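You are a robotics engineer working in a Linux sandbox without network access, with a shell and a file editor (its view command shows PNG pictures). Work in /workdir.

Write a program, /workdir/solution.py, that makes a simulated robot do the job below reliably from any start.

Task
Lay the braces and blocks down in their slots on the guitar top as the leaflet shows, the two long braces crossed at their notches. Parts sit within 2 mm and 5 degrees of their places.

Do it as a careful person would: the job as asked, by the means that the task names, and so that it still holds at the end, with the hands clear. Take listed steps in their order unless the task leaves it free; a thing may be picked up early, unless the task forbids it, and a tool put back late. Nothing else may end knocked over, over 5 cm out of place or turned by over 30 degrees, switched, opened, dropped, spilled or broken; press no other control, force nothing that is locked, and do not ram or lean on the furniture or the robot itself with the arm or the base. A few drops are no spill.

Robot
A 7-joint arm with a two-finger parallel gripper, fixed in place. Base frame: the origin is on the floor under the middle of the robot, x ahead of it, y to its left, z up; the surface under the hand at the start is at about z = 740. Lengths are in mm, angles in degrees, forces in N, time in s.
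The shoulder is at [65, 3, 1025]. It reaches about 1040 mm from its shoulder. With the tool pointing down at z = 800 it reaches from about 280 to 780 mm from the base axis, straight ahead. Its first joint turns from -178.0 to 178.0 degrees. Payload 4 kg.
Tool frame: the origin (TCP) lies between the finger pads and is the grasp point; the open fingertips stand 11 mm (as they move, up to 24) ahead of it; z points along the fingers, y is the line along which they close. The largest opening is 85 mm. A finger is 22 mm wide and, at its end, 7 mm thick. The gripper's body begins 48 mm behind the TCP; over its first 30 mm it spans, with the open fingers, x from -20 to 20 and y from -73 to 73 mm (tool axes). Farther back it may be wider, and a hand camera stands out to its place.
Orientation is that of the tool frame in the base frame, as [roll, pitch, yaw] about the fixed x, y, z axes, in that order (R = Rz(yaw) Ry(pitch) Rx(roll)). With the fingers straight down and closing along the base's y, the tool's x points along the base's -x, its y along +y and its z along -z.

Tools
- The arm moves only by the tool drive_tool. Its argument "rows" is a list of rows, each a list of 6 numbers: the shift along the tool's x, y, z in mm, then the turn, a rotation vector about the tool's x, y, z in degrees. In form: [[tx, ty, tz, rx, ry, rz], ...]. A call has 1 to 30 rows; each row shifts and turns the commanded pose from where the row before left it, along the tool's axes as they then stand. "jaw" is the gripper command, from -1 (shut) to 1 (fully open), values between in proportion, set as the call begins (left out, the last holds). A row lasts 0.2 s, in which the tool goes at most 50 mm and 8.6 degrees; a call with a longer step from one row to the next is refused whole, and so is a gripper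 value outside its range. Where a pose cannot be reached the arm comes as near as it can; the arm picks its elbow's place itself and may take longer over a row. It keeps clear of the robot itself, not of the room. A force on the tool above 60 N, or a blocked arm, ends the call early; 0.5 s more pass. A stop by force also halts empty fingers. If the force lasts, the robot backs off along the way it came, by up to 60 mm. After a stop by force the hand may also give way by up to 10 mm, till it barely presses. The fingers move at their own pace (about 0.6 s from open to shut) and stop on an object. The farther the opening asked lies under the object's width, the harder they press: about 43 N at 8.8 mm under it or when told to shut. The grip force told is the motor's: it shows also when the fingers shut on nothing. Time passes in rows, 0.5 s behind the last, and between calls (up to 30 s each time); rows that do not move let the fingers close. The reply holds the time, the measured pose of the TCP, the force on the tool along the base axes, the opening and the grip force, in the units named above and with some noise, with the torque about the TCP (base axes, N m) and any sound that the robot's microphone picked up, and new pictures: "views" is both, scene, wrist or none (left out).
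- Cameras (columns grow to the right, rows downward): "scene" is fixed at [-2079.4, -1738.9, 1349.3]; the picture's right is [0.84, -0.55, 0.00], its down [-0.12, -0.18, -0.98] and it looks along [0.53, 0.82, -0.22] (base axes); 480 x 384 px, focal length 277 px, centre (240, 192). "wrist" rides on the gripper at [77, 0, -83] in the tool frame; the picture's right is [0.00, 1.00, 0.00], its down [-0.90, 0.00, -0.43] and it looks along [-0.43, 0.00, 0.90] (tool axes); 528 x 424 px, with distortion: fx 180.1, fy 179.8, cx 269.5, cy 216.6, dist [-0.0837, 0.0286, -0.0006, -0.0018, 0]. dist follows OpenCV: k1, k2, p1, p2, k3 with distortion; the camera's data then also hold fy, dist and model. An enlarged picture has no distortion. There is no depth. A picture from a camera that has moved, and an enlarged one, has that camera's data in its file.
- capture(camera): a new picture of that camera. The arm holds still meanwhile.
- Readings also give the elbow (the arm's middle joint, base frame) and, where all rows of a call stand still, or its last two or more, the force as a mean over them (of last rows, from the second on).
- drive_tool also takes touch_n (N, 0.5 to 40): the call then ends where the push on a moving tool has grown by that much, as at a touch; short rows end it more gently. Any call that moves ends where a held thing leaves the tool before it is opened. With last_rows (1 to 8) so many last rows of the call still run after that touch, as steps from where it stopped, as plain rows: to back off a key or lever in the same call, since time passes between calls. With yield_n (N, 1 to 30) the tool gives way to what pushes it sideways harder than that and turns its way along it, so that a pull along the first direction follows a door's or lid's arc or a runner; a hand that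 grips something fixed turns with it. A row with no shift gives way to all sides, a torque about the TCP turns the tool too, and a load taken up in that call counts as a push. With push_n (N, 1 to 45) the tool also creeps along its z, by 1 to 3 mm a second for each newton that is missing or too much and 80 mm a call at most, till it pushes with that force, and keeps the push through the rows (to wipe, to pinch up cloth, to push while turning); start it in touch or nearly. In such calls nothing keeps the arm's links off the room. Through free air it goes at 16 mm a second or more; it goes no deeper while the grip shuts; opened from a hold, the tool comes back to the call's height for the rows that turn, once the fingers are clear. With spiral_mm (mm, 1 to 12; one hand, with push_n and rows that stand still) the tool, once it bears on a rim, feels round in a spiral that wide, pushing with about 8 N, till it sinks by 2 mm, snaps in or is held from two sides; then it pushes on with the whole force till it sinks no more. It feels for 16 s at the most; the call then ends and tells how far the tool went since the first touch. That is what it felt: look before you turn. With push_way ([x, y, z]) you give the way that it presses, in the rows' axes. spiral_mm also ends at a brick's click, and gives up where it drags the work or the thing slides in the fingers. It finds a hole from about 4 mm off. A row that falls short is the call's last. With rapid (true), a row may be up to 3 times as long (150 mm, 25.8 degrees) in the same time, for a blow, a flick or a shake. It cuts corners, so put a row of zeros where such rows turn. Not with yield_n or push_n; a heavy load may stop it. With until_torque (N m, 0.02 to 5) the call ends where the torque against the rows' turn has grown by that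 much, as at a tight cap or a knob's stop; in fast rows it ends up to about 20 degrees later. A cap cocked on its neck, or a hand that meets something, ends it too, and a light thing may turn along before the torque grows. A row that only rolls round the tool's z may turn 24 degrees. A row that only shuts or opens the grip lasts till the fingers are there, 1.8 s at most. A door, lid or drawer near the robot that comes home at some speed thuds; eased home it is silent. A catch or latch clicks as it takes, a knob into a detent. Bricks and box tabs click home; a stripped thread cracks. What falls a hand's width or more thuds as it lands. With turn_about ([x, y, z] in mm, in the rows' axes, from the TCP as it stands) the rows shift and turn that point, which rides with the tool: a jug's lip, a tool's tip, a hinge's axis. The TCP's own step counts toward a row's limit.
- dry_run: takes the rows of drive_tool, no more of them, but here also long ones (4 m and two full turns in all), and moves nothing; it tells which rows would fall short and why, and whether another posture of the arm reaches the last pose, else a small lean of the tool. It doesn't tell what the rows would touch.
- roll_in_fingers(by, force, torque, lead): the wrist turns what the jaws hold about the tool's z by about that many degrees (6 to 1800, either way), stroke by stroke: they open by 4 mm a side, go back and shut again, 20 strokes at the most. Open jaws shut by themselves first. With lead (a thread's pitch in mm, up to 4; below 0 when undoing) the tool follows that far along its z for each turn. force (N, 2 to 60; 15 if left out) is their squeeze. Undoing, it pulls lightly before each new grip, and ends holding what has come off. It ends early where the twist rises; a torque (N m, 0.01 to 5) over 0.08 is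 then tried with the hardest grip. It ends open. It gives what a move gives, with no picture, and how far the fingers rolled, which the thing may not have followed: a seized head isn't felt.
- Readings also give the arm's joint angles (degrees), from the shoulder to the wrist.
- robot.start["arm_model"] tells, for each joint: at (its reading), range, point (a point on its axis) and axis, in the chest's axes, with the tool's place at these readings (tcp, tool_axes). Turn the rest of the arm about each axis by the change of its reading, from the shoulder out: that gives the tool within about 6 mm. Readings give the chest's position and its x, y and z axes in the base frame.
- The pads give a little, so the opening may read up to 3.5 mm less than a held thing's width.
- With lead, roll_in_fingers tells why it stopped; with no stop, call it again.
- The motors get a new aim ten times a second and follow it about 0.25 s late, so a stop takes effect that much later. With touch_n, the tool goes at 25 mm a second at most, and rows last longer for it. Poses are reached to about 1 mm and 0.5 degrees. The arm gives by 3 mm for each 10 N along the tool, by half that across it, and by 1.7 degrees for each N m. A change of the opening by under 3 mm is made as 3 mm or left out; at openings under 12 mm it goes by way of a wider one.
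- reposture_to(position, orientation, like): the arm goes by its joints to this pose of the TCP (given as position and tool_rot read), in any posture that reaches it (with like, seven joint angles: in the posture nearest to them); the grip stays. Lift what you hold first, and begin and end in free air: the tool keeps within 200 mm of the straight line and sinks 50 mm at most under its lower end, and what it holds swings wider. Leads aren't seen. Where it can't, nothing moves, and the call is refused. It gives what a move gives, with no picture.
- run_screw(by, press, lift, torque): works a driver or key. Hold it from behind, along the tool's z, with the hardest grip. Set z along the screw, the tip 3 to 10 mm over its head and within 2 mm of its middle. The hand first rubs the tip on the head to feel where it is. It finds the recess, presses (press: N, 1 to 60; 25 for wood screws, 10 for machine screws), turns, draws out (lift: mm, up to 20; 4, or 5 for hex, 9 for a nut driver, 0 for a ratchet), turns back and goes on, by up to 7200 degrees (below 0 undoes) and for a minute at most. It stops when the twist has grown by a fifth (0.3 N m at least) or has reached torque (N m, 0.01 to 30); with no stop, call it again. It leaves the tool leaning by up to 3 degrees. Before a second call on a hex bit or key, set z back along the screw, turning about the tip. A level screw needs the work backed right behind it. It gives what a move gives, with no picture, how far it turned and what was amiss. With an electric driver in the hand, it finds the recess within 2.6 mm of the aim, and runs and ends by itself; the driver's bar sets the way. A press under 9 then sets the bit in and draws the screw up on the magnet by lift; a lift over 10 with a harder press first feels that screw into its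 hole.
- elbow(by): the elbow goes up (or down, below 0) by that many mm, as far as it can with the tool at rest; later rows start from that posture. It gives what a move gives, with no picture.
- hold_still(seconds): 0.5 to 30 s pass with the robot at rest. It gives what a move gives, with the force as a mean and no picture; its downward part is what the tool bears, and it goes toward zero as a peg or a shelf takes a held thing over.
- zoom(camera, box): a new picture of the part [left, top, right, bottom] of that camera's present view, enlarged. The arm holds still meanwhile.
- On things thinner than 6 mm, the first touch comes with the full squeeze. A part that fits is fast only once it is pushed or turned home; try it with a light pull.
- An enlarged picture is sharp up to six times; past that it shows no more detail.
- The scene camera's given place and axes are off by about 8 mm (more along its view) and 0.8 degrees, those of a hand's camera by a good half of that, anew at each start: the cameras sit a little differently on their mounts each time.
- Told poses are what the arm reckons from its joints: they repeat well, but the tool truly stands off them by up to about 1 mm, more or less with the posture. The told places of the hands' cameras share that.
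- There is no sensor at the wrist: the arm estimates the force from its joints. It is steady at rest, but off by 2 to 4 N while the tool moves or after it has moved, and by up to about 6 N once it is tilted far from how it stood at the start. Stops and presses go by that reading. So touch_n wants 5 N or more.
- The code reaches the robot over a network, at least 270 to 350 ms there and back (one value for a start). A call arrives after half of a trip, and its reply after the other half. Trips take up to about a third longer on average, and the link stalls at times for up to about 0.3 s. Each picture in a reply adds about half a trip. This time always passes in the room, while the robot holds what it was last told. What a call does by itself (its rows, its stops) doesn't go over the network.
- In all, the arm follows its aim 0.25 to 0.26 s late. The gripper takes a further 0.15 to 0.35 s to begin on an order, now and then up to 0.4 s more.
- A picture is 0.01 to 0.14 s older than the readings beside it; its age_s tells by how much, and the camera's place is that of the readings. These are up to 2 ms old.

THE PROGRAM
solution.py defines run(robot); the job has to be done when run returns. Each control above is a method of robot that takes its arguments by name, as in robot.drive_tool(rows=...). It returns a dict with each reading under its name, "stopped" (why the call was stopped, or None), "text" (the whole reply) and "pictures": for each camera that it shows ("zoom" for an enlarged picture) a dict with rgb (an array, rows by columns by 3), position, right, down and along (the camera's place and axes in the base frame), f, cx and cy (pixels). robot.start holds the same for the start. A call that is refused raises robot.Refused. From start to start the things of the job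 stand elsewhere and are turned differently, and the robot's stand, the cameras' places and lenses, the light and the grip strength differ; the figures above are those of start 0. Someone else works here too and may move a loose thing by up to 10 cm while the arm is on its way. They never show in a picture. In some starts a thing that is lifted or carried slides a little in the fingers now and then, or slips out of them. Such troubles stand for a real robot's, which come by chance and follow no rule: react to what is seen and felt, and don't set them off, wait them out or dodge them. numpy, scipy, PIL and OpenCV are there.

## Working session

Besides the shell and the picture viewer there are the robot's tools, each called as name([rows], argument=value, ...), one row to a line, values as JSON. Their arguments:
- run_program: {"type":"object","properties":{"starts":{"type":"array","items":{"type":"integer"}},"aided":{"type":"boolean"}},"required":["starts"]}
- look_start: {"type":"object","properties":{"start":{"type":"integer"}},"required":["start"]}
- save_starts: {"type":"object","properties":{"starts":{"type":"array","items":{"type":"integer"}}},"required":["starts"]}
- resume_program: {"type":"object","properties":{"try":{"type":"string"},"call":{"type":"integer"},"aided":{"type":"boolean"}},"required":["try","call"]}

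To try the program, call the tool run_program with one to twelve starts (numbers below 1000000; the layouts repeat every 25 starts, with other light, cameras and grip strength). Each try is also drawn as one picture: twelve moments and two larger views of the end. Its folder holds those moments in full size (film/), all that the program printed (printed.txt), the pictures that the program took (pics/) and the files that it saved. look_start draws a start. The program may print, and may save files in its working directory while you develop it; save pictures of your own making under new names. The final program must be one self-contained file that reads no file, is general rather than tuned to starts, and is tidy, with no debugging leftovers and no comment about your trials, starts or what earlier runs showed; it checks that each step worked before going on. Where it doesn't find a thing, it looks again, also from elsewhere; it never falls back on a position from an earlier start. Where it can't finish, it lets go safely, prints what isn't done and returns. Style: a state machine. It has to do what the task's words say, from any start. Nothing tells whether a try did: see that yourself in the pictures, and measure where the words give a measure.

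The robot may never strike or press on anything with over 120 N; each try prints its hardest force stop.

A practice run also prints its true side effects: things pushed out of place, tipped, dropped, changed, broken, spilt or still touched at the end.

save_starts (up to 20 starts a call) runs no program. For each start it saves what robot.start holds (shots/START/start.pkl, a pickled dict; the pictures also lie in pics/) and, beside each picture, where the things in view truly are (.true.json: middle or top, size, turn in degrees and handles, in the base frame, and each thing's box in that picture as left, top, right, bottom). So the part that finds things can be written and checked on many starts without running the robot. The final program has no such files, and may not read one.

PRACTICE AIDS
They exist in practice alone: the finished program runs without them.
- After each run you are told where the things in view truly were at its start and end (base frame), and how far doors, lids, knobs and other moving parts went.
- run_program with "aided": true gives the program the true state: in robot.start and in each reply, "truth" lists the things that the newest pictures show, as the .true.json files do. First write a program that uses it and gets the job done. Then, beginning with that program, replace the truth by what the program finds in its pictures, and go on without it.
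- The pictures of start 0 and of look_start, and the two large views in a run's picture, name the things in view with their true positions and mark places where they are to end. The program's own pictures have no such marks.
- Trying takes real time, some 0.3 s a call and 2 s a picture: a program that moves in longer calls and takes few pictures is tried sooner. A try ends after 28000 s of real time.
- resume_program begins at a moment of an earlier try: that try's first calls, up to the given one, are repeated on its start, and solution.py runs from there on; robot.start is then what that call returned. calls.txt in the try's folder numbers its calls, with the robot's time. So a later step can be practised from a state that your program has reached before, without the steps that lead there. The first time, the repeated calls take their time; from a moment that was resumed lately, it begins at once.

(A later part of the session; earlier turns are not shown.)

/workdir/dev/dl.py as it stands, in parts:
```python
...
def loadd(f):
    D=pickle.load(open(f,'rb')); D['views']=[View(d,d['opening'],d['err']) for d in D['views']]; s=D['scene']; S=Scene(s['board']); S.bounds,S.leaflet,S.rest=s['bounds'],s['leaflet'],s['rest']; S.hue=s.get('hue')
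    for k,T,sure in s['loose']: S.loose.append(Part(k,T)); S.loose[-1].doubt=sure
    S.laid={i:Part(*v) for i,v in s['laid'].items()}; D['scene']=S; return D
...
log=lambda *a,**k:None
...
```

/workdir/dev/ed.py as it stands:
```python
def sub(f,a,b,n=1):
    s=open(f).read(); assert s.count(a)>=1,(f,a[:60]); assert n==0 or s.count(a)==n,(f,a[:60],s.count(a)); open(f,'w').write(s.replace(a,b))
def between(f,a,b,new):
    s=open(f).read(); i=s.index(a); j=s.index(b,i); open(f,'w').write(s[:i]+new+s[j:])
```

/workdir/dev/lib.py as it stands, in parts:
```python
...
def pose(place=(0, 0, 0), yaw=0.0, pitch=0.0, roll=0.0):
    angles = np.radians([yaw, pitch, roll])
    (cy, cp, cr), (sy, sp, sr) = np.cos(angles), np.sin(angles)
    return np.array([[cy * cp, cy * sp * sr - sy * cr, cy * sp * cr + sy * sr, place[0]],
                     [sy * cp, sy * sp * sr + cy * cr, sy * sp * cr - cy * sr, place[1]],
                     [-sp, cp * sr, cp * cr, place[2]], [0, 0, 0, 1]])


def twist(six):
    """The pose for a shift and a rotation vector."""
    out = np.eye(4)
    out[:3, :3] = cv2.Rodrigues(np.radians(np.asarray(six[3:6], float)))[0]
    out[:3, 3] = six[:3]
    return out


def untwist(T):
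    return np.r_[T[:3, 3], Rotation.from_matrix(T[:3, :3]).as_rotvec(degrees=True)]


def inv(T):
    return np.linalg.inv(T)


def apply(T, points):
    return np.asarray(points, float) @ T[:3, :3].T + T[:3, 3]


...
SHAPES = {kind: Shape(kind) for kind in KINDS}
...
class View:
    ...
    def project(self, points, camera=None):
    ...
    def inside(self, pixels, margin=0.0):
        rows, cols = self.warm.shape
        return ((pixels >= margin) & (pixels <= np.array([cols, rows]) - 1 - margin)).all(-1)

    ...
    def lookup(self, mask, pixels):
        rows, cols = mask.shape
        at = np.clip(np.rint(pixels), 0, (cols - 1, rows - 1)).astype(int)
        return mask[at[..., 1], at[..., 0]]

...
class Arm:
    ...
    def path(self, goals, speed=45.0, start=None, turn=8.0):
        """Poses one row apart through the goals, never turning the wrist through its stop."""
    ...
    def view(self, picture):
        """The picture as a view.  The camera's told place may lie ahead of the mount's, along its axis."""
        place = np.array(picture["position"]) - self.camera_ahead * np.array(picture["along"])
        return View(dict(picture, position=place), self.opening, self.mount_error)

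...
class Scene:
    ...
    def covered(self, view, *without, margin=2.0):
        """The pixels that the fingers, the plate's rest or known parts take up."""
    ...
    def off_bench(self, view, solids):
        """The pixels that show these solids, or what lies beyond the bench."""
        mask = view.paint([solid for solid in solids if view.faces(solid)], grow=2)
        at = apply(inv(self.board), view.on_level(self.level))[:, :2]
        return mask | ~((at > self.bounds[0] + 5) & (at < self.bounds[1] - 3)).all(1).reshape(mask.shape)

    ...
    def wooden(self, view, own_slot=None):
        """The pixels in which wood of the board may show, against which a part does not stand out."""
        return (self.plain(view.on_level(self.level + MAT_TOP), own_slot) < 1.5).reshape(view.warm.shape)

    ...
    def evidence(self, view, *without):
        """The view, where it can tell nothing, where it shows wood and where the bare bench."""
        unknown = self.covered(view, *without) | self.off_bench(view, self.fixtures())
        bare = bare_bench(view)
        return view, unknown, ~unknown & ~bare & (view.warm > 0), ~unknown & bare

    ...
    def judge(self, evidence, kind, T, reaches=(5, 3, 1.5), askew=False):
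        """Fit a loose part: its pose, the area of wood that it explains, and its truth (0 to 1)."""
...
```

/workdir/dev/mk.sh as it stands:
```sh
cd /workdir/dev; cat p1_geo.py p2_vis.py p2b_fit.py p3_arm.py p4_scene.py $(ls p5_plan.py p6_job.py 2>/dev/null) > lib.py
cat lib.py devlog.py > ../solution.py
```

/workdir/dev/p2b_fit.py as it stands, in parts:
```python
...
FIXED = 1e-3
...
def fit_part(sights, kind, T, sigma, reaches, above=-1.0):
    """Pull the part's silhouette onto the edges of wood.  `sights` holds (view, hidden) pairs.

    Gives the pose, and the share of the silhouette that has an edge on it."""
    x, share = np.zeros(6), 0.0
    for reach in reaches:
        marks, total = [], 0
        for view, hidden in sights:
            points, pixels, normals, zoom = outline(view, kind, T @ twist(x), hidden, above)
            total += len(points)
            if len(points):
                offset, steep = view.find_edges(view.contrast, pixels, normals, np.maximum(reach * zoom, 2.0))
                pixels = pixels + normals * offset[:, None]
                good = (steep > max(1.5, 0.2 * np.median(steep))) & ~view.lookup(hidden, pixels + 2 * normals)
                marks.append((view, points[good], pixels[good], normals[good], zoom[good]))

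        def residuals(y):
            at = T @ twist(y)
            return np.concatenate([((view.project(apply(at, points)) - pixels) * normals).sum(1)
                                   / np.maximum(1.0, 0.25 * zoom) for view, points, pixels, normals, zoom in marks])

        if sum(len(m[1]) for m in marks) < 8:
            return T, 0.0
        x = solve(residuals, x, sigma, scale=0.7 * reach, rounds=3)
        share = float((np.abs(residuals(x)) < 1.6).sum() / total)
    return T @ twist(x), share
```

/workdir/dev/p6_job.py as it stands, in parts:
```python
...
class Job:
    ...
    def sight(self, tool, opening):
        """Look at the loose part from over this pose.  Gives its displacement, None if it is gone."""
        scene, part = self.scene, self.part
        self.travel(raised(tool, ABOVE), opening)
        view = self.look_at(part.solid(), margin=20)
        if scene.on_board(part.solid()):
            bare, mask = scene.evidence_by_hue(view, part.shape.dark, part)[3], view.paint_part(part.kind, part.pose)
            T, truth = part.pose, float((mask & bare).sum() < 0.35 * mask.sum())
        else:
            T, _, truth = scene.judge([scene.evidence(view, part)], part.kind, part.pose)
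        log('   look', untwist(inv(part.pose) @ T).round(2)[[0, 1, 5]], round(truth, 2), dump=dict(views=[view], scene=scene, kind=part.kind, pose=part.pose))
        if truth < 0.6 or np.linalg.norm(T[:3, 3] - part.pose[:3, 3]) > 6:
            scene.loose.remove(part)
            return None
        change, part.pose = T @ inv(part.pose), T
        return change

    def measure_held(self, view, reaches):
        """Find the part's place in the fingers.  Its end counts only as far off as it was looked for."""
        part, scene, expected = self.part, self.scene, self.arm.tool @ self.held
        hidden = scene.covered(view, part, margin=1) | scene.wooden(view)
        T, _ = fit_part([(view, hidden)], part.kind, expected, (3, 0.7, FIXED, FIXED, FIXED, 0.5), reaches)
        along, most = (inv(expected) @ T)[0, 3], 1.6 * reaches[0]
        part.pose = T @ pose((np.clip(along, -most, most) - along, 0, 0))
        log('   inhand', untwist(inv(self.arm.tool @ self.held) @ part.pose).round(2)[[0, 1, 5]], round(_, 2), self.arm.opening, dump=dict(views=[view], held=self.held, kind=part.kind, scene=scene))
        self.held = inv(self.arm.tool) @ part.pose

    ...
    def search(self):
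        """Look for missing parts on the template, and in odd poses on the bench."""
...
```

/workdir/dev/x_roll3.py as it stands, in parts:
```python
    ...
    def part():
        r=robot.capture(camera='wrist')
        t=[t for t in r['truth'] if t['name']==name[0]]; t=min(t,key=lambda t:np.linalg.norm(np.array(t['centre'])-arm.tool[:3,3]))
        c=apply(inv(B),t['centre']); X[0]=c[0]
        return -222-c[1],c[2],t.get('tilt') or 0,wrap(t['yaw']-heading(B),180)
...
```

```bash
cd /workdir/dev && cp -r /workdir/dev /workdir/dev_bak10 2>/dev/null; cat > /tmp/e.py <<'E'
import sys; sys.path.insert(0,'/workdir/dev')
from ed import sub
sub('p2b_fit.py','''    return T @ twist(x), share
''','''    return T @ twist(x), share


def held_back(view, hidden, kind, T, expected, most=np.inf):
    """The fitted pose T, at `most` that far along from the expected one; no way along if neither end is in view."""
    half = SHAPES[kind].length / 2 + 2
    ends = view.project(apply(expected, [(half, 0, 1), (-half, 0, 1)]))
    if not (view.inside(ends, 5) & ~view.lookup(hidden, ends)).any():
        most = 0.0
    along = (inv(expected) @ T)[0, 3]
    return T @ pose((np.clip(along, -most, most) - along, 0, 0))
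''')
sub('p6_job.py','''            T, _, truth = scene.judge([scene.evidence(view, part)], part.kind, part.pose)
''','''            evidence = scene.evidence(view, part)
            T, _, truth = scene.judge([evidence], part.kind, part.pose)
            T = held_back(*evidence[:2], part.kind, T, part.pose)
''')
sub('p6_job.py','''        hidden = scene.covered(view, part, margin=1) | scene.wooden(view)
        T, _ = fit_part([(view, hidden)], part.kind, expected, (3, 0.7, FIXED, FIXED, FIXED, 0.5), reaches)
        along, most = (inv(expected) @ T)[0, 3], 1.6 * reaches[0]
        part.pose = T @ pose((np.clip(along, -most, most) - along, 0, 0))
''','''        hidden = scene.covered(view, part, margin=1) | scene.wooden(view) | scene.off_bench(view, [])
        T, _ = fit_part([(view, hidden)], part.kind, expected, (3, 0.7, FIXED, FIXED, FIXED, 0.5), reaches)
        part.pose = held_back(view, hidden, part.kind, T, expected, 1.6 * reaches[0])
''')
E
python3 /tmp/e.py && sh mk.sh && cat > t87.py <<'E'
from dl import *
import re,sys
n=0;big=0
for run in sorted(glob.glob('../runs/06[04]_start*')):
    L=open(run+'/log.txt').read().split('\n')
    prev=None
    for l in L:
        m=re.search(r'(look|inhand) \[(.*?)\] ([\d.]+).*#(\d+)(.*)',l)
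        if 'state' in l: prev=l.split()[-1]
        if not m or m[1]=='look': continue
        D=loadd(f'{run}/d{int(m[4]):03d}.pkl'); S=D['scene']; v=D['views'][0]
        E=v.tool@D['held']; p=min([p for p in S.loose if p.kind==D['kind']],key=lambda p:np.abs(p.pose-E).sum())
        reaches=(2,1.5,1) if prev=='grip' else (5,3,1.5,1)
        h0=S.covered(v,p,margin=1)|S.wooden(v); h1=h0|S.off_bench(v,[])
        n+=1
        if (h0==h1).all(): continue
        T0,_=fit_part([(v,h0)],p.kind,E,(3,0.7,FIXED,FIXED,FIXED,0.5),reaches)
        T1,_=fit_part([(v,h1)],p.kind,E,(3,0.7,FIXED,FIXED,FIXED,0.5),reaches); T1=held_back(v,h1,p.kind,T1,E,1.6*reaches[0])
        d=untwist(inv(T0)@T1)
        if np.abs(d).max()>0.1: print(run[8:],prev,p.kind,m[2],'#'+m[4],d.round(2),m[5])
print(n)
E
timeout 570 python3 t87.py 2>&1 | tail -40
```

```text
060_start57 grip long upper brace -5.61 -0.03  0.23 #66 [ 2.41 -0.    0.    0.   -0.   -0.  ]  truth [-8.  -1.2  0.3] -0 tilt 0
060_start58 grip tone bar  0.55 -0.17  0.16 #50 [-0.62 -0.01  0.   -0.   -0.    0.02]  truth [-0.3 -0.7 -0.4] -0 tilt 0
060_start63 grip neck block -0.    0.32 -0.31 #86 [-0.03 -0.19  0.    0.    0.    0.13]  truth [-1.1 -0.2  0.3] -0 tilt 0
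064_start75 grip long upper brace  3.2  -0.01  0.08 #115 [-6.4  -0.   -0.    0.    0.   -0.07]  truth [-6.8  0.5 -0.7] -1 tilt 0
820
```

run_program(starts=[75,100,101,102,103,104,105,106,107,108,109,110], aided=true)

```text
start 75: the program ran to its end; ended at 1108 s after 597 calls; force stops 0; side effects: none; picture: runs/065_start75/film.png
truly, at the start (base frame, mm): long lower brace middle [588.0, -111.0, 748.0], turned -47.0 degrees; long upper brace middle [209.0, -448.0, 748.0], turned -47.0 degrees; thick brace middle [651.0, -109.0, 749.0], turned -36.0 degrees; tone bar middle [163.0, -678.0, 747.0], turned -42.0 degrees; tone bar middle [347.0, -633.0, 747.0], turned -59.0 degrees; short brace middle [62.0, -474.0, 745.0], turned -64.0 degrees; short brace middle [196.0, -618.0, 745.0], turned -58.0 degrees; short brace middle [318.0, -696.0, 745.0], turned -68.0 degrees; short brace middle [731.0, -114.0, 745.0], turned -30.0 degrees; flat strip middle [799.0, -31.0, 744.0], turned -34.0 degrees; neck block middle [375.0, -753.0, 760.0], turned 104.0 degrees; tail block middle [115.0, -590.0, 760.0], turned -140.0 degrees; bridge plate middle [566.0, 33.0, 752.0], turned -46.0 degrees; square cleat middle [86.0, -423.0, 743.0], turned -10.0 degrees
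truly, at the end (base frame, mm): long lower brace middle [415.0, -310.0, 763.0], turned -93.0 degrees; long upper brace middle [401.0, -296.0, 763.0], turned -177.0 degrees; thick brace middle [511.0, -200.0, 764.0], turned -45.0 degrees; tone bar middle [309.0, -396.0, 762.0], turned -69.0 degrees; tone bar middle [349.0, -387.0, 762.0], turned -69.0 degrees; short brace middle [449.0, -363.0, 760.0], turned -3.0 degrees; short brace middle [348.0, -262.0, 760.0], turned -87.0 degrees; short brace middle [449.0, -188.0, 760.0], turned 45.0 degrees; short brace middle [299.0, -266.0, 760.0], turned -87.0 degrees; short brace middle [445.0, -412.0, 760.0], turned -3.0 degrees; short brace middle [523.0, -262.0, 760.0], turned 45.0 degrees; flat strip middle [528.0, -183.0, 759.0], turned -45.0 degrees; neck block middle [548.0, -163.0, 775.0], turned 135.0 degrees; tail block middle [280.0, -431.0, 775.0], turned -45.0 degrees; bridge plate middle [370.0, -341.0, 757.0], turned -45.0 degrees; square cleat middle [255.0, -369.0, 758.0], turned 0.0 degrees
The tone bar has slipped out of the fingers.
All braces and blocks lie in their slots.

start 100: the program ran to its end; ended at 852 s after 468 calls; force stops 0; side effects: none; picture: runs/065_start100/film.png
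truly, at the start (base frame, mm): long lower brace middle [588.0, -111.0, 748.0], turned -47.0 degrees; long upper brace middle [209.0, -448.0, 748.0], turned -47.0 degrees; thick brace middle [651.0, -109.0, 749.0], turned -36.0 degrees; tone bar middle [163.0, -678.0, 747.0], turned -42.0 degrees; tone bar middle [347.0, -633.0, 747.0], turned -59.0 degrees; short brace middle [62.0, -474.0, 745.0], turned -64.0 degrees; short brace middle [196.0, -618.0, 745.0], turned -58.0 degrees; short brace middle [318.0, -696.0, 745.0], turned -68.0 degrees; short brace middle [731.0, -114.0, 745.0], turned -30.0 degrees; flat strip middle [799.0, -31.0, 744.0], turned -34.0 degrees; neck block middle [375.0, -753.0, 760.0], turned 104.0 degrees; tail block middle [115.0, -590.0, 760.0], turned -140.0 degrees; bridge plate middle [566.0, 33.0, 752.0], turned -46.0 degrees; square cleat middle [86.0, -423.0, 743.0], turned -10.0 degrees
truly, at the end (base frame, mm): long lower brace middle [415.0, -310.0, 763.0], turned -93.0 degrees; long upper brace middle [401.0, -296.0, 763.0], turned -177.0 degrees; thick brace middle [511.0, -200.0, 764.0], turned -45.0 degrees; tone bar middle [309.0, -396.0, 762.0], turned -69.0 degrees; tone bar middle [349.0, -387.0, 762.0], turned -69.0 degrees; short brace middle [450.0, -362.0, 760.0], turned -3.0 degrees; short brace middle [348.0, -262.0, 760.0], turned -87.0 degrees; short brace middle [449.0, -188.0, 760.0], turned 45.0 degrees; short brace middle [299.0, -266.0, 760.0], turned -87.0 degrees; short brace middle [444.0, -412.0, 760.0], turned -3.0 degrees; short brace middle [524.0, -261.0, 760.0], turned 44.0 degrees; flat strip middle [528.0, -183.0, 759.0], turned -45.0 degrees; neck block middle [548.0, -163.0, 775.0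], turned 135.0 degrees; tail block middle [280.0, -432.0, 775.0], turned -45.0 degrees; bridge plate middle [370.0, -342.0, 757.0], turned -45.0 degrees; square cleat middle [255.0, -370.0, 758.0], turned 0.0 degrees
All braces and blocks lie in their slots.

start 101: the program ran to its end; ended at 1053 s after 580 calls; force stops 0; side effects: none; picture: runs/065_start101/film.png
truly, at the start (base frame, mm): long lower brace middle [417.0, 249.0, 748.0], turned 5.0 degrees; long upper brace middle [426.0, -274.0, 748.0], turned 2.0 degrees; thick brace middle [523.0, 414.0, 749.0], turned 180.0 degrees; tone bar middle [471.0, -330.0, 747.0], turned -174.0 degrees; tone bar middle [400.0, -245.0, 747.0], turned -1.0 degrees; short brace middle [484.0, 297.0, 745.0], turned -28.0 degrees; short brace middle [581.0, -335.0, 745.0], turned 7.0 degrees; short brace middle [576.0, 297.0, 745.0], turned -17.0 degrees; short brace middle [652.0, -298.0, 745.0], turned 26.0 degrees; short brace middle [527.0, 359.0, 745.0], turned -3.0 degrees; flat strip middle [345.0, 401.0, 744.0], turned 0.0 degrees; neck block middle [719.0, -399.0, 760.0], turned 155.0 degrees; tail block middle [393.0, -523.0, 760.0], turned -79.0 degrees; bridge plate middle [318.0, 322.0, 752.0], turned -5.0 degrees; plate rest middle [318.0, 322.0, 745.0], turned -5.0 degrees
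truly, at the end (base frame, mm): long lower brace middle [463.0, -26.0, 763.0], turned -48.0 degrees; long upper brace middle [442.0, -26.0, 763.0], turned -132.0 degrees; thick brace middle [453.0, 119.0, 764.0], turned 180.0 degrees; tone bar middle [470.0, -127.0, 762.0], turned 156.0 degrees; tone bar middle [449.0, -161.0, 762.0], turned -24.0 degrees; short brace middle [401.0, 85.0, 760.0], turned 90.0 degrees; short brace middle [524.0, -39.0, 760.0], turned 42.0 degrees; short brace middle [505.0, 84.0, 760.0], turned 90.0 degrees; short brace middle [381.0, -39.0, 760.0], turned -42.0 degrees; short brace middle [349.0, -77.0, 760.0], turned -42.0 degrees; short brace middle [556.0, -77.0, 760.0], turned 42.0 degrees; flat strip middle [454.0, 144.0, 759.0], turned 0.0 degrees; neck block middle [453.0, 172.0, 775.0], turned -180.0 degrees; tail block middle [452.0, -207.0, 775.0], turned 0.0 degrees; bridge plate middle [452.0, -80.0, 757.0], turned 0.0 degrees; square cleat middle [390.0, -181.0, 758.0], turned 45.0 degrees
The long upper brace has slipped out of the fingers.
All braces and blocks lie in their slots.

start 102: the program ran to its end; ended at 914 s after 513 calls; force stops 0; side effects: none; picture: runs/065_start102/film.png
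truly, at the start (base frame, mm): long lower brace middle [446.0, 199.0, 748.0], turned 3.0 degrees; long upper brace middle [461.0, -326.0, 748.0], turned -2.0 degrees; thick brace middle [514.0, 239.0, 749.0], turned -1.0 degrees; tone bar middle [358.0, -372.0, 747.0], turned -11.0 degrees; tone bar middle [569.0, -372.0, 747.0], turned 5.0 degrees; short brace middle [428.0, -434.0, 745.0], turned 10.0 degrees; short brace middle [481.0, 325.0, 745.0], turned 30.0 degrees; short brace middle [468.0, -374.0, 745.0], turned 37.0 degrees; short brace middle [391.0, 273.0, 745.0], turned -2.0 degrees; short brace middle [643.0, -409.0, 745.0], turned -22.0 degrees; short brace middle [655.0, 270.0, 745.0], turned -8.0 degrees; flat strip middle [773.0, 156.0, 744.0], turned 58.0 degrees; neck block middle [713.0, -503.0, 760.0], turned 72.0 degrees; tail block middle [480.0, -541.0, 760.0], turned -69.0 degrees; bridge plate middle [303.0, 282.0, 752.0], turned -5.0 degrees; square cleat middle [325.0, -438.0, 743.0], turned 131.0 degrees
truly, at the end (base frame, mm): long lower brace middle [463.0, -77.0, 763.0], turned -48.0 degrees; long upper brace middle [443.0, -76.0, 763.0], turned -132.0 degrees; thick brace middle [453.0, 70.0, 764.0], turned 0.0 degrees; tone bar middle [471.0, -177.0, 762.0], turned -24.0 degrees; tone bar middle [449.0, -212.0, 762.0], turned -24.0 degrees; short brace middle [349.0, -127.0, 760.0], turned -42.0 degrees; short brace middle [401.0, 34.0, 760.0], turned 90.0 degrees; short brace middle [556.0, -127.0, 760.0], turned 42.0 degrees; short brace middle [524.0, -89.0, 760.0], turned 42.0 degrees; short brace middle [505.0, 34.0, 760.0], turned 89.0 degrees; short brace middle [381.0, -89.0, 760.0], turned -42.0 degrees; flat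 strip middle [453.0, 94.0, 759.0], turned 0.0 degrees; neck block middle [453.0, 122.0, 775.0], turned 180.0 degrees; tail block middle [453.0, -257.0, 775.0], turned 0.0 degrees; bridge plate middle [453.0, -129.0, 757.0], turned 0.0 degrees; square cleat middle [391.0, -231.0, 758.0], turned 135.0 degrees
The short brace has slipped out of the fingers.
All braces and blocks lie in their slots.

start 103: the program ran to its end; ended at 959 s after 515 calls; force stops 0; side effects: none; picture: runs/065_start103/film.png
truly, at the start (base frame, mm): long lower brace middle [161.0, 498.0, 748.0], turned 43.0 degrees; long upper brace middle [576.0, 153.0, 748.0], turned 48.0 degrees; thick brace middle [174.0, 584.0, 749.0], turned 39.0 degrees; tone bar middle [575.0, -36.0, 747.0], turned 14.0 degrees; tone bar middle [739.0, 10.0, 747.0], turned -90.0 degrees; short brace middle [532.0, 11.0, 745.0], turned 59.0 degrees; short brace middle [633.0, 113.0, 745.0], turned 60.0 degrees; short brace middle [677.0, 175.0, 745.0], turned 32.0 degrees; neck block middle [818.0, 256.0, 760.0], turned 171.0 degrees; tail block middle [676.0, 96.0, 760.0], turned 48.0 degrees; square cleat middle [262.0, 174.0, 743.0], turned 46.0 degrees; bracing leaflet middle [531.0, 657.0, 873.0], turned -36.0 degrees
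truly, at the end (base frame, mm): long lower brace middle [381.0, 345.0, 763.0], turned -3.0 degrees; long upper brace middle [367.0, 331.0, 763.0], turned -87.0 degrees; thick brace middle [271.0, 441.0, 764.0], turned 45.0 degrees; tone bar middle [458.0, 278.0, 762.0], turned 21.0 degrees; tone bar middle [466.0, 239.0, 762.0], turned -159.0 degrees; short brace middle [332.0, 278.0, 760.0], turned 3.0 degrees; short brace middle [332.0, 453.0, 760.0], turned 135.0 degrees; short brace middle [483.0, 375.0, 760.0], turned 87.0 degrees; short brace middle [433.0, 379.0, 760.0], turned 87.0 degrees; short brace middle [259.0, 378.0, 760.0], turned 135.0 degrees; short brace middle [336.0, 228.0, 760.0], turned 3.0 degrees; flat strip middle [254.0, 457.0, 759.0], turned -135.0 degrees; neck block middle [234.0, 477.0, 775.0], turned -135.0 degrees; tail block middle [502.0, 209.0, 775.0], turned 45.0 degrees; bridge plate middle [412.0, 299.0, 757.0], turned 45.0 degrees; square cleat middle [439.0, 184.0, 758.0], turned 0.0 degrees
All braces and blocks lie in their slots.

start 104: the program ran to its end; ended at 911 s after 517 calls; force stops 0; side effects: none; picture: runs/065_start104/film.png
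truly, at the start (base frame, mm): long lower brace middle [531.0, 380.0, 748.0], turned 177.0 degrees; long upper brace middle [525.0, -133.0, 748.0], turned -9.0 degrees; thick brace middle [637.0, 434.0, 749.0], turned -1.0 degrees; tone bar middle [515.0, -346.0, 747.0], turned -118.0 degrees; tone bar middle [810.0, -102.0, 747.0], turned 91.0 degrees; short brace middle [534.0, -248.0, 745.0], turned 7.0 degrees; short brace middle [503.0, 507.0, 745.0], turned 6.0 degrees; short brace middle [555.0, -187.0, 745.0], turned -4.0 degrees; short brace middle [592.0, 526.0, 745.0], turned 25.0 degrees; short brace middle [666.0, -204.0, 745.0], turned -12.0 degrees; short brace middle [618.0, 466.0, 745.0], turned 5.0 degrees; flat strip middle [637.0, 578.0, 744.0], turned 179.0 degrees; neck block middle [710.0, -362.0, 760.0], turned -75.0 degrees; tail block middle [696.0, -245.0, 760.0], turned 166.0 degrees; bridge plate middle [422.0, 496.0, 752.0], turned 8.0 degrees; square cleat middle [420.0, -217.0, 743.0], turned -51.0 degrees
truly, at the end (base frame, mm): long lower brace middle [563.0, 124.0, 763.0], turned -48.0 degrees; long upper brace middle [544.0, 124.0, 763.0], turned -132.0 degrees; thick brace middle [553.0, 269.0, 764.0], turned 0.0 degrees; tone bar middle [571.0, 23.0, 762.0], turned -24.0 degrees; tone bar middle [549.0, -12.0, 762.0], turned 156.0 degrees; short brace middle [482.0, 111.0, 760.0], turned -42.0 degrees; short brace middle [624.0, 111.0, 760.0], turned 42.0 degrees; short brace middle [605.0, 234.0, 760.0], turned 90.0 degrees; short brace middle [501.0, 234.0, 760.0], turned 90.0 degrees; short brace middle [656.0, 73.0, 760.0], turned 42.0 degrees; short brace middle [449.0, 73.0, 760.0], turned -42.0 degrees; flat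 strip middle [554.0, 294.0, 759.0], turned 180.0 degrees; neck block middle [553.0, 322.0, 775.0], turned 0.0 degrees; tail block middle [553.0, -57.0, 775.0], turned 180.0 degrees; bridge plate middle [553.0, 70.0, 757.0], turned 0.0 degrees; square cleat middle [491.0, -31.0, 758.0], turned -44.0 degrees
All braces and blocks lie in their slots.

start 105: the program ran to its end; ended at 1042 s after 560 calls; force stops 0; side effects: none; picture: runs/065_start105/film.png
truly, at the start (base frame, mm): long lower brace middle [296.0, 556.0, 748.0], turned -144.0 degrees; long upper brace middle [615.0, 86.0, 748.0], turned 39.0 degrees; thick brace middle [231.0, 563.0, 749.0], turned 46.0 degrees; tone bar middle [681.0, -71.0, 747.0], turned 155.0 degrees; tone bar middle [857.0, 253.0, 747.0], turned 92.0 degrees; short brace middle [476.0, 23.0, 745.0], turned 60.0 degrees; short brace middle [671.0, 219.0, 745.0], turned 35.0 degrees; short brace middle [725.0, 110.0, 745.0], turned 28.0 degrees; neck block middle [856.0, 26.0, 760.0], turned -19.0 degrees; tail block middle [781.0, 16.0, 760.0], turned 133.0 degrees; square cleat middle [682.0, 17.0, 743.0], turned 27.0 degrees
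truly, at the end (base frame, mm): long lower brace middle [417.0, 309.0, 763.0], turned -3.0 degrees; long upper brace middle [403.0, 295.0, 763.0], turned -87.0 degrees; thick brace middle [306.0, 405.0, 764.0], turned 45.0 degrees; tone bar middle [494.0, 243.0, 762.0], turned -159.0 degrees; tone bar middle [502.0, 203.0, 762.0], turned 21.0 degrees; short brace middle [469.0, 343.0, 760.0], turned 87.0 degrees; short brace middle [518.0, 338.0, 760.0], turned 87.0 degrees; short brace middle [368.0, 243.0, 760.0], turned 3.0 degrees; short brace middle [368.0, 417.0, 760.0], turned 135.0 degrees; short brace middle [295.0, 343.0, 760.0], turned 135.0 degrees; short brace middle [372.0, 193.0, 760.0], turned 3.0 degrees; flat strip middle [289.0, 422.0, 759.0], turned -135.0 degrees; neck block middle [269.0, 441.0, 775.0], turned 45.0 degrees; tail block middle [538.0, 174.0, 775.0], turned -135.0 degrees; bridge plate middle [447.0, 264.0, 757.0], turned 45.0 degrees; square cleat middle [475.0, 148.0, 758.0], turned 0.0 degrees
All braces and blocks lie in their slots.

start 106: the program ran to its end; ended at 1477 s after 761 calls; force stops 0; side effects: none; picture: runs/065_start106/film.png
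truly, at the start (base frame, mm): long lower brace middle [138.0, 628.0, 748.0], turned 47.0 degrees; long upper brace middle [463.0, 227.0, 748.0], turned 47.0 degrees; tone bar middle [422.0, 127.0, 747.0], turned 50.0 degrees; tone bar middle [644.0, 341.0, 747.0], turned 122.0 degrees; short brace middle [575.0, 136.0, 745.0], turned 50.0 degrees; short brace middle [524.0, 236.0, 745.0], turned 55.0 degrees; short brace middle [639.0, 263.0, 745.0], turned 10.0 degrees; neck block middle [700.0, 137.0, 760.0], turned -165.0 degrees; tail block middle [585.0, 51.0, 760.0], turned 87.0 degrees; square cleat middle [513.0, 36.0, 743.0], turned -142.0 degrees
truly, at the end (base frame, mm): long lower brace middle [310.0, 415.0, 763.0], turned -3.0 degrees; long upper brace middle [297.0, 402.0, 763.0], turned -87.0 degrees; thick brace middle [200.0, 511.0, 764.0], turned 45.0 degrees; tone bar middle [387.0, 349.0, 762.0], turned 21.0 degrees; tone bar middle [396.0, 310.0, 762.0], turned -159.0 degrees; short brace middle [261.0, 348.0, 760.0], turned 3.0 degrees; short brace middle [362.0, 450.0, 760.0], turned 87.0 degrees; short brace middle [262.0, 523.0, 760.0], turned 135.0 degrees; short brace middle [412.0, 446.0, 760.0], turned 87.0 degrees; short brace middle [188.0, 450.0, 760.0], turned 135.0 degrees; short brace middle [266.0, 299.0, 760.0], turned 3.0 degrees; flat strip middle [183.0, 529.0, 759.0], turned 45.0 degrees; neck block middle [163.0, 549.0, 775.0], turned -135.0 degrees; tail block middle [432.0, 280.0, 775.0], turned 45.0 degrees; bridge plate middle [342.0, 370.0, 757.0], turned 45.0 degrees; square cleat middle [370.0, 255.0, 758.0], turned 180.0 degrees
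The short brace has slipped out of the fingers.
The short brace has slipped out of the fingers.
The neck block has slipped out of the fingers.
All braces and blocks lie in their slots.

start 107: the program ran to its end; ended at 1019 s after 552 calls; force stops 0; side effects: none; picture: runs/065_start107/film.png
truly, at the start (base frame, mm): long lower brace middle [152.0, 503.0, 748.0], turned 49.0 degrees; long upper brace middle [578.0, 125.0, 748.0], turned 39.0 degrees; tone bar middle [416.0, 32.0, 747.0], turned 137.0 degrees; tone bar middle [624.0, 46.0, 747.0], turned 45.0 degrees; short brace middle [507.0, 123.0, 745.0], turned 38.0 degrees; short brace middle [551.0, 174.0, 745.0], turned 42.0 degrees; short brace middle [706.0, 271.0, 745.0], turned 32.0 degrees; neck block middle [840.0, 168.0, 760.0], turned -159.0 degrees; tail block middle [735.0, 148.0, 760.0], turned -147.0 degrees; square cleat middle [649.0, -31.0, 743.0], turned -97.0 degrees
truly, at the end (base frame, mm): long lower brace middle [381.0, 345.0, 763.0], turned -3.0 degrees; long upper brace middle [367.0, 331.0, 763.0], turned -87.0 degrees; thick brace middle [271.0, 441.0, 764.0], turned 45.0 degrees; tone bar middle [466.0, 239.0, 762.0], turned -159.0 degrees; tone bar middle [459.0, 279.0, 762.0], turned 21.0 degrees; short brace middle [333.0, 278.0, 760.0], turned 3.0 degrees; short brace middle [333.0, 452.0, 760.0], turned 135.0 degrees; short brace middle [483.0, 374.0, 760.0], turned 87.0 degrees; short brace middle [433.0, 379.0, 760.0], turned 87.0 degrees; short brace middle [259.0, 379.0, 760.0], turned 135.0 degrees; short brace middle [337.0, 228.0, 760.0], turned 3.0 degrees; flat strip middle [254.0, 458.0, 759.0], turned 45.0 degrees;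 neck block middle [233.0, 477.0, 775.0], turned -135.0 degrees; tail block middle [502.0, 209.0, 775.0], turned -135.0 degrees; bridge plate middle [413.0, 299.0, 757.0], turned 45.0 degrees; square cleat middle [439.0, 184.0, 758.0], turned -90.0 degrees
The flat strip has slipped out of the fingers.
All braces and blocks lie in their slots.

start 108: the program ran to its end; ended at 1245 s after 631 calls; force stops 0; side effects: none; picture: runs/065_start108/film.png
truly, at the start (base frame, mm): long lower brace middle [152.0, 644.0, 748.0], turned 49.0 degrees; long upper brace middle [514.0, 265.0, 748.0], turned 39.0 degrees; thick brace middle [168.0, 719.0, 749.0], turned 47.0 degrees; tone bar middle [309.0, 195.0, 747.0], turned 130.0 degrees; tone bar middle [583.0, 266.0, 747.0], turned 52.0 degrees; short brace middle [614.0, 195.0, 745.0], turned 41.0 degrees; short brace middle [589.0, 214.0, 745.0], turned 58.0 degrees; short brace middle [682.0, 277.0, 745.0], turned 50.0 degrees; flat strip middle [258.0, 805.0, 744.0], turned 140.0 degrees; neck block middle [677.0, 350.0, 760.0], turned -46.0 degrees; tail block middle [564.0, 65.0, 760.0], turned -8.0 degrees; square cleat middle [655.0, 231.0, 743.0], turned 126.0 degrees
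truly, at the end (base frame, mm): long lower brace middle [346.0, 450.0, 763.0], turned -3.0 degrees; long upper brace middle [332.0, 436.0, 763.0], turned -87.0 degrees; thick brace middle [235.0, 547.0, 764.0], turned 45.0 degrees; tone bar middle [431.0, 345.0, 762.0], turned -159.0 degrees; tone bar middle [423.0, 385.0, 762.0], turned 21.0 degrees; short brace middle [297.0, 384.0, 760.0], turned 3.0 degrees; short brace middle [447.0, 480.0, 760.0], turned 87.0 degrees; short brace middle [398.0, 485.0, 760.0], turned 87.0 degrees; short brace middle [297.0, 559.0, 760.0], turned 135.0 degrees; short brace middle [223.0, 484.0, 760.0], turned 135.0 degrees; short brace middle [302.0, 334.0, 760.0], turned 3.0 degrees; flat strip middle [219.0, 564.0, 759.0], turned 45.0 degrees; neck block middle [199.0, 584.0, 775.0], turned 45.0 degrees; tail block middle [467.0, 316.0, 775.0], turned 45.0 degrees; bridge plate middle [377.0, 406.0, 757.0], turned 45.0 degrees; square cleat middle [404.0, 290.0, 758.0], turned 90.0 degrees
The short brace has slipped out of the fingers.
The tail block has slipped out of the fingers.
All braces and blocks lie in their slots.

start 109: the program ran to its end; ended at 1378 s after 753 calls; force stops 0; side effects: none; picture: runs/065_start109/film.png
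truly, at the start (base frame, mm): long lower brace middle [203.0, 697.0, 748.0], turned 51.0 degrees; long upper brace middle [520.0, 249.0, 748.0], turned 43.0 degrees; thick brace middle [134.0, 697.0, 749.0], turned 50.0 degrees; tone bar middle [803.0, 207.0, 747.0], turned -98.0 degrees; tone bar middle [603.0, 292.0, 747.0], turned 45.0 degrees; short brace middle [560.0, 176.0, 745.0], turned 72.0 degrees; short brace middle [29.0, 678.0, 745.0], turned 53.0 degrees; short brace middle [624.0, 197.0, 745.0], turned 43.0 degrees; short brace middle [64.0, 732.0, 745.0], turned 17.0 degrees; short brace middle [595.0, 226.0, 745.0], turned 17.0 degrees; short brace middle [227.0, 818.0, 745.0], turned 66.0 degrees; flat strip middle [-35.0, 785.0, 744.0], turned -72.0 degrees; neck block middle [703.0, 273.0, 760.0], turned 43.0 degrees; tail block middle [665.0, 169.0, 760.0], turned 98.0 degrees; bridge plate middle [29.0, 591.0, 752.0], turned 43.0 degrees; plate rest middle [29.0, 591.0, 745.0], turned 43.0 degrees
truly, at the end (base frame, mm): long lower brace middle [346.0, 450.0, 763.0], turned -3.0 degrees; long upper brace middle [332.0, 436.0, 763.0], turned -87.0 degrees; thick brace middle [236.0, 547.0, 764.0], turned 45.0 degrees; tone bar middle [431.0, 345.0, 762.0], turned -159.0 degrees; tone bar middle [424.0, 385.0, 762.0], turned 21.0 degrees; short brace middle [297.0, 558.0, 760.0], turned 135.0 degrees; short brace middle [223.0, 484.0, 760.0], turned 135.0 degrees; short brace middle [447.0, 480.0, 760.0], turned -94.0 degrees; short brace middle [398.0, 485.0, 760.0], turned 87.0 degrees; short brace middle [298.0, 384.0, 760.0], turned 3.0 degrees; short brace middle [302.0, 334.0, 760.0], turned 3.0 degrees; flat strip middle [219.0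, 564.0, 759.0], turned -135.0 degrees; neck block middle [199.0, 583.0, 775.0], turned 45.0 degrees; tail block middle [467.0, 316.0, 775.0], turned 45.0 degrees; bridge plate middle [377.0, 405.0, 757.0], turned 45.0 degrees; square cleat middle [404.0, 290.0, 758.0], turned 180.0 degrees
The short brace has slipped out of the fingers.
The short brace has slipped out of the fingers.
All braces and blocks lie in their slots.

start 110: the program ran to its end; ended at 1205 s after 658 calls; force stops 0; side effects: none; picture: runs/065_start110/film.png
truly, at the start (base frame, mm): long lower brace middle [454.0, 408.0, 748.0], turned 1.0 degrees; long upper brace middle [423.0, -124.0, 748.0], turned -7.0 degrees; thick brace middle [524.0, 444.0, 749.0], turned -2.0 degrees; tone bar middle [500.0, -323.0, 747.0], turned 137.0 degrees; tone bar middle [322.0, -239.0, 747.0], turned -133.0 degrees; short brace middle [420.0, -191.0, 745.0], turned -32.0 degrees; short brace middle [394.0, 512.0, 745.0], turned -29.0 degrees; short brace middle [508.0, -247.0, 745.0], turned -10.0 degrees; short brace middle [471.0, 490.0, 745.0], turned 11.0 degrees; short brace middle [646.0, -199.0, 745.0], turned -21.0 degrees; short brace middle [553.0, 497.0, 745.0], turned 31.0 degrees; flat strip middle [637.0, 598.0, 744.0], turned -108.0 degrees; neck block middle [673.0, -344.0, 760.0], turned 133.0 degrees; tail block middle [507.0, -183.0, 760.0], turned -6.0 degrees; bridge plate middle [323.0, 460.0, 752.0], turned 17.0 degrees; square cleat middle [730.0, -220.0, 743.0], turned -67.0 degrees
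truly, at the end (base frame, mm): long lower brace middle [463.0, 124.0, 763.0], turned -48.0 degrees; long upper brace middle [443.0, 124.0, 763.0], turned -132.0 degrees; thick brace middle [454.0, 270.0, 764.0], turned 0.0 degrees; tone bar middle [471.0, 23.0, 762.0], turned 156.0 degrees; tone bar middle [449.0, -11.0, 762.0], turned -24.0 degrees; short brace middle [505.0, 234.0, 760.0], turned 90.0 degrees; short brace middle [556.0, 73.0, 760.0], turned 42.0 degrees; short brace middle [524.0, 111.0, 760.0], turned 42.0 degrees; short brace middle [350.0, 73.0, 760.0], turned -42.0 degrees; short brace middle [401.0, 234.0, 760.0], turned 90.0 degrees; short brace middle [382.0, 111.0, 760.0], turned -42.0 degrees; flat strip middle [453.0, 294.0, 759.0], turned -180.0 degrees; neck block middle [453.0, 322.0, 775.0], turned -180.0 degrees; tail block middle [453.0, -57.0, 775.0], turned 0.0 degrees; bridge plate middle [454.0, 70.0, 757.0], turned 0.0 degrees; square cleat middle [391.0, -31.0, 758.0], turned -135.0 degrees
The square cleat has slipped out of the fingers.
The bridge plate has slipped out of the fingers.
All braces and blocks lie in their slots.
```

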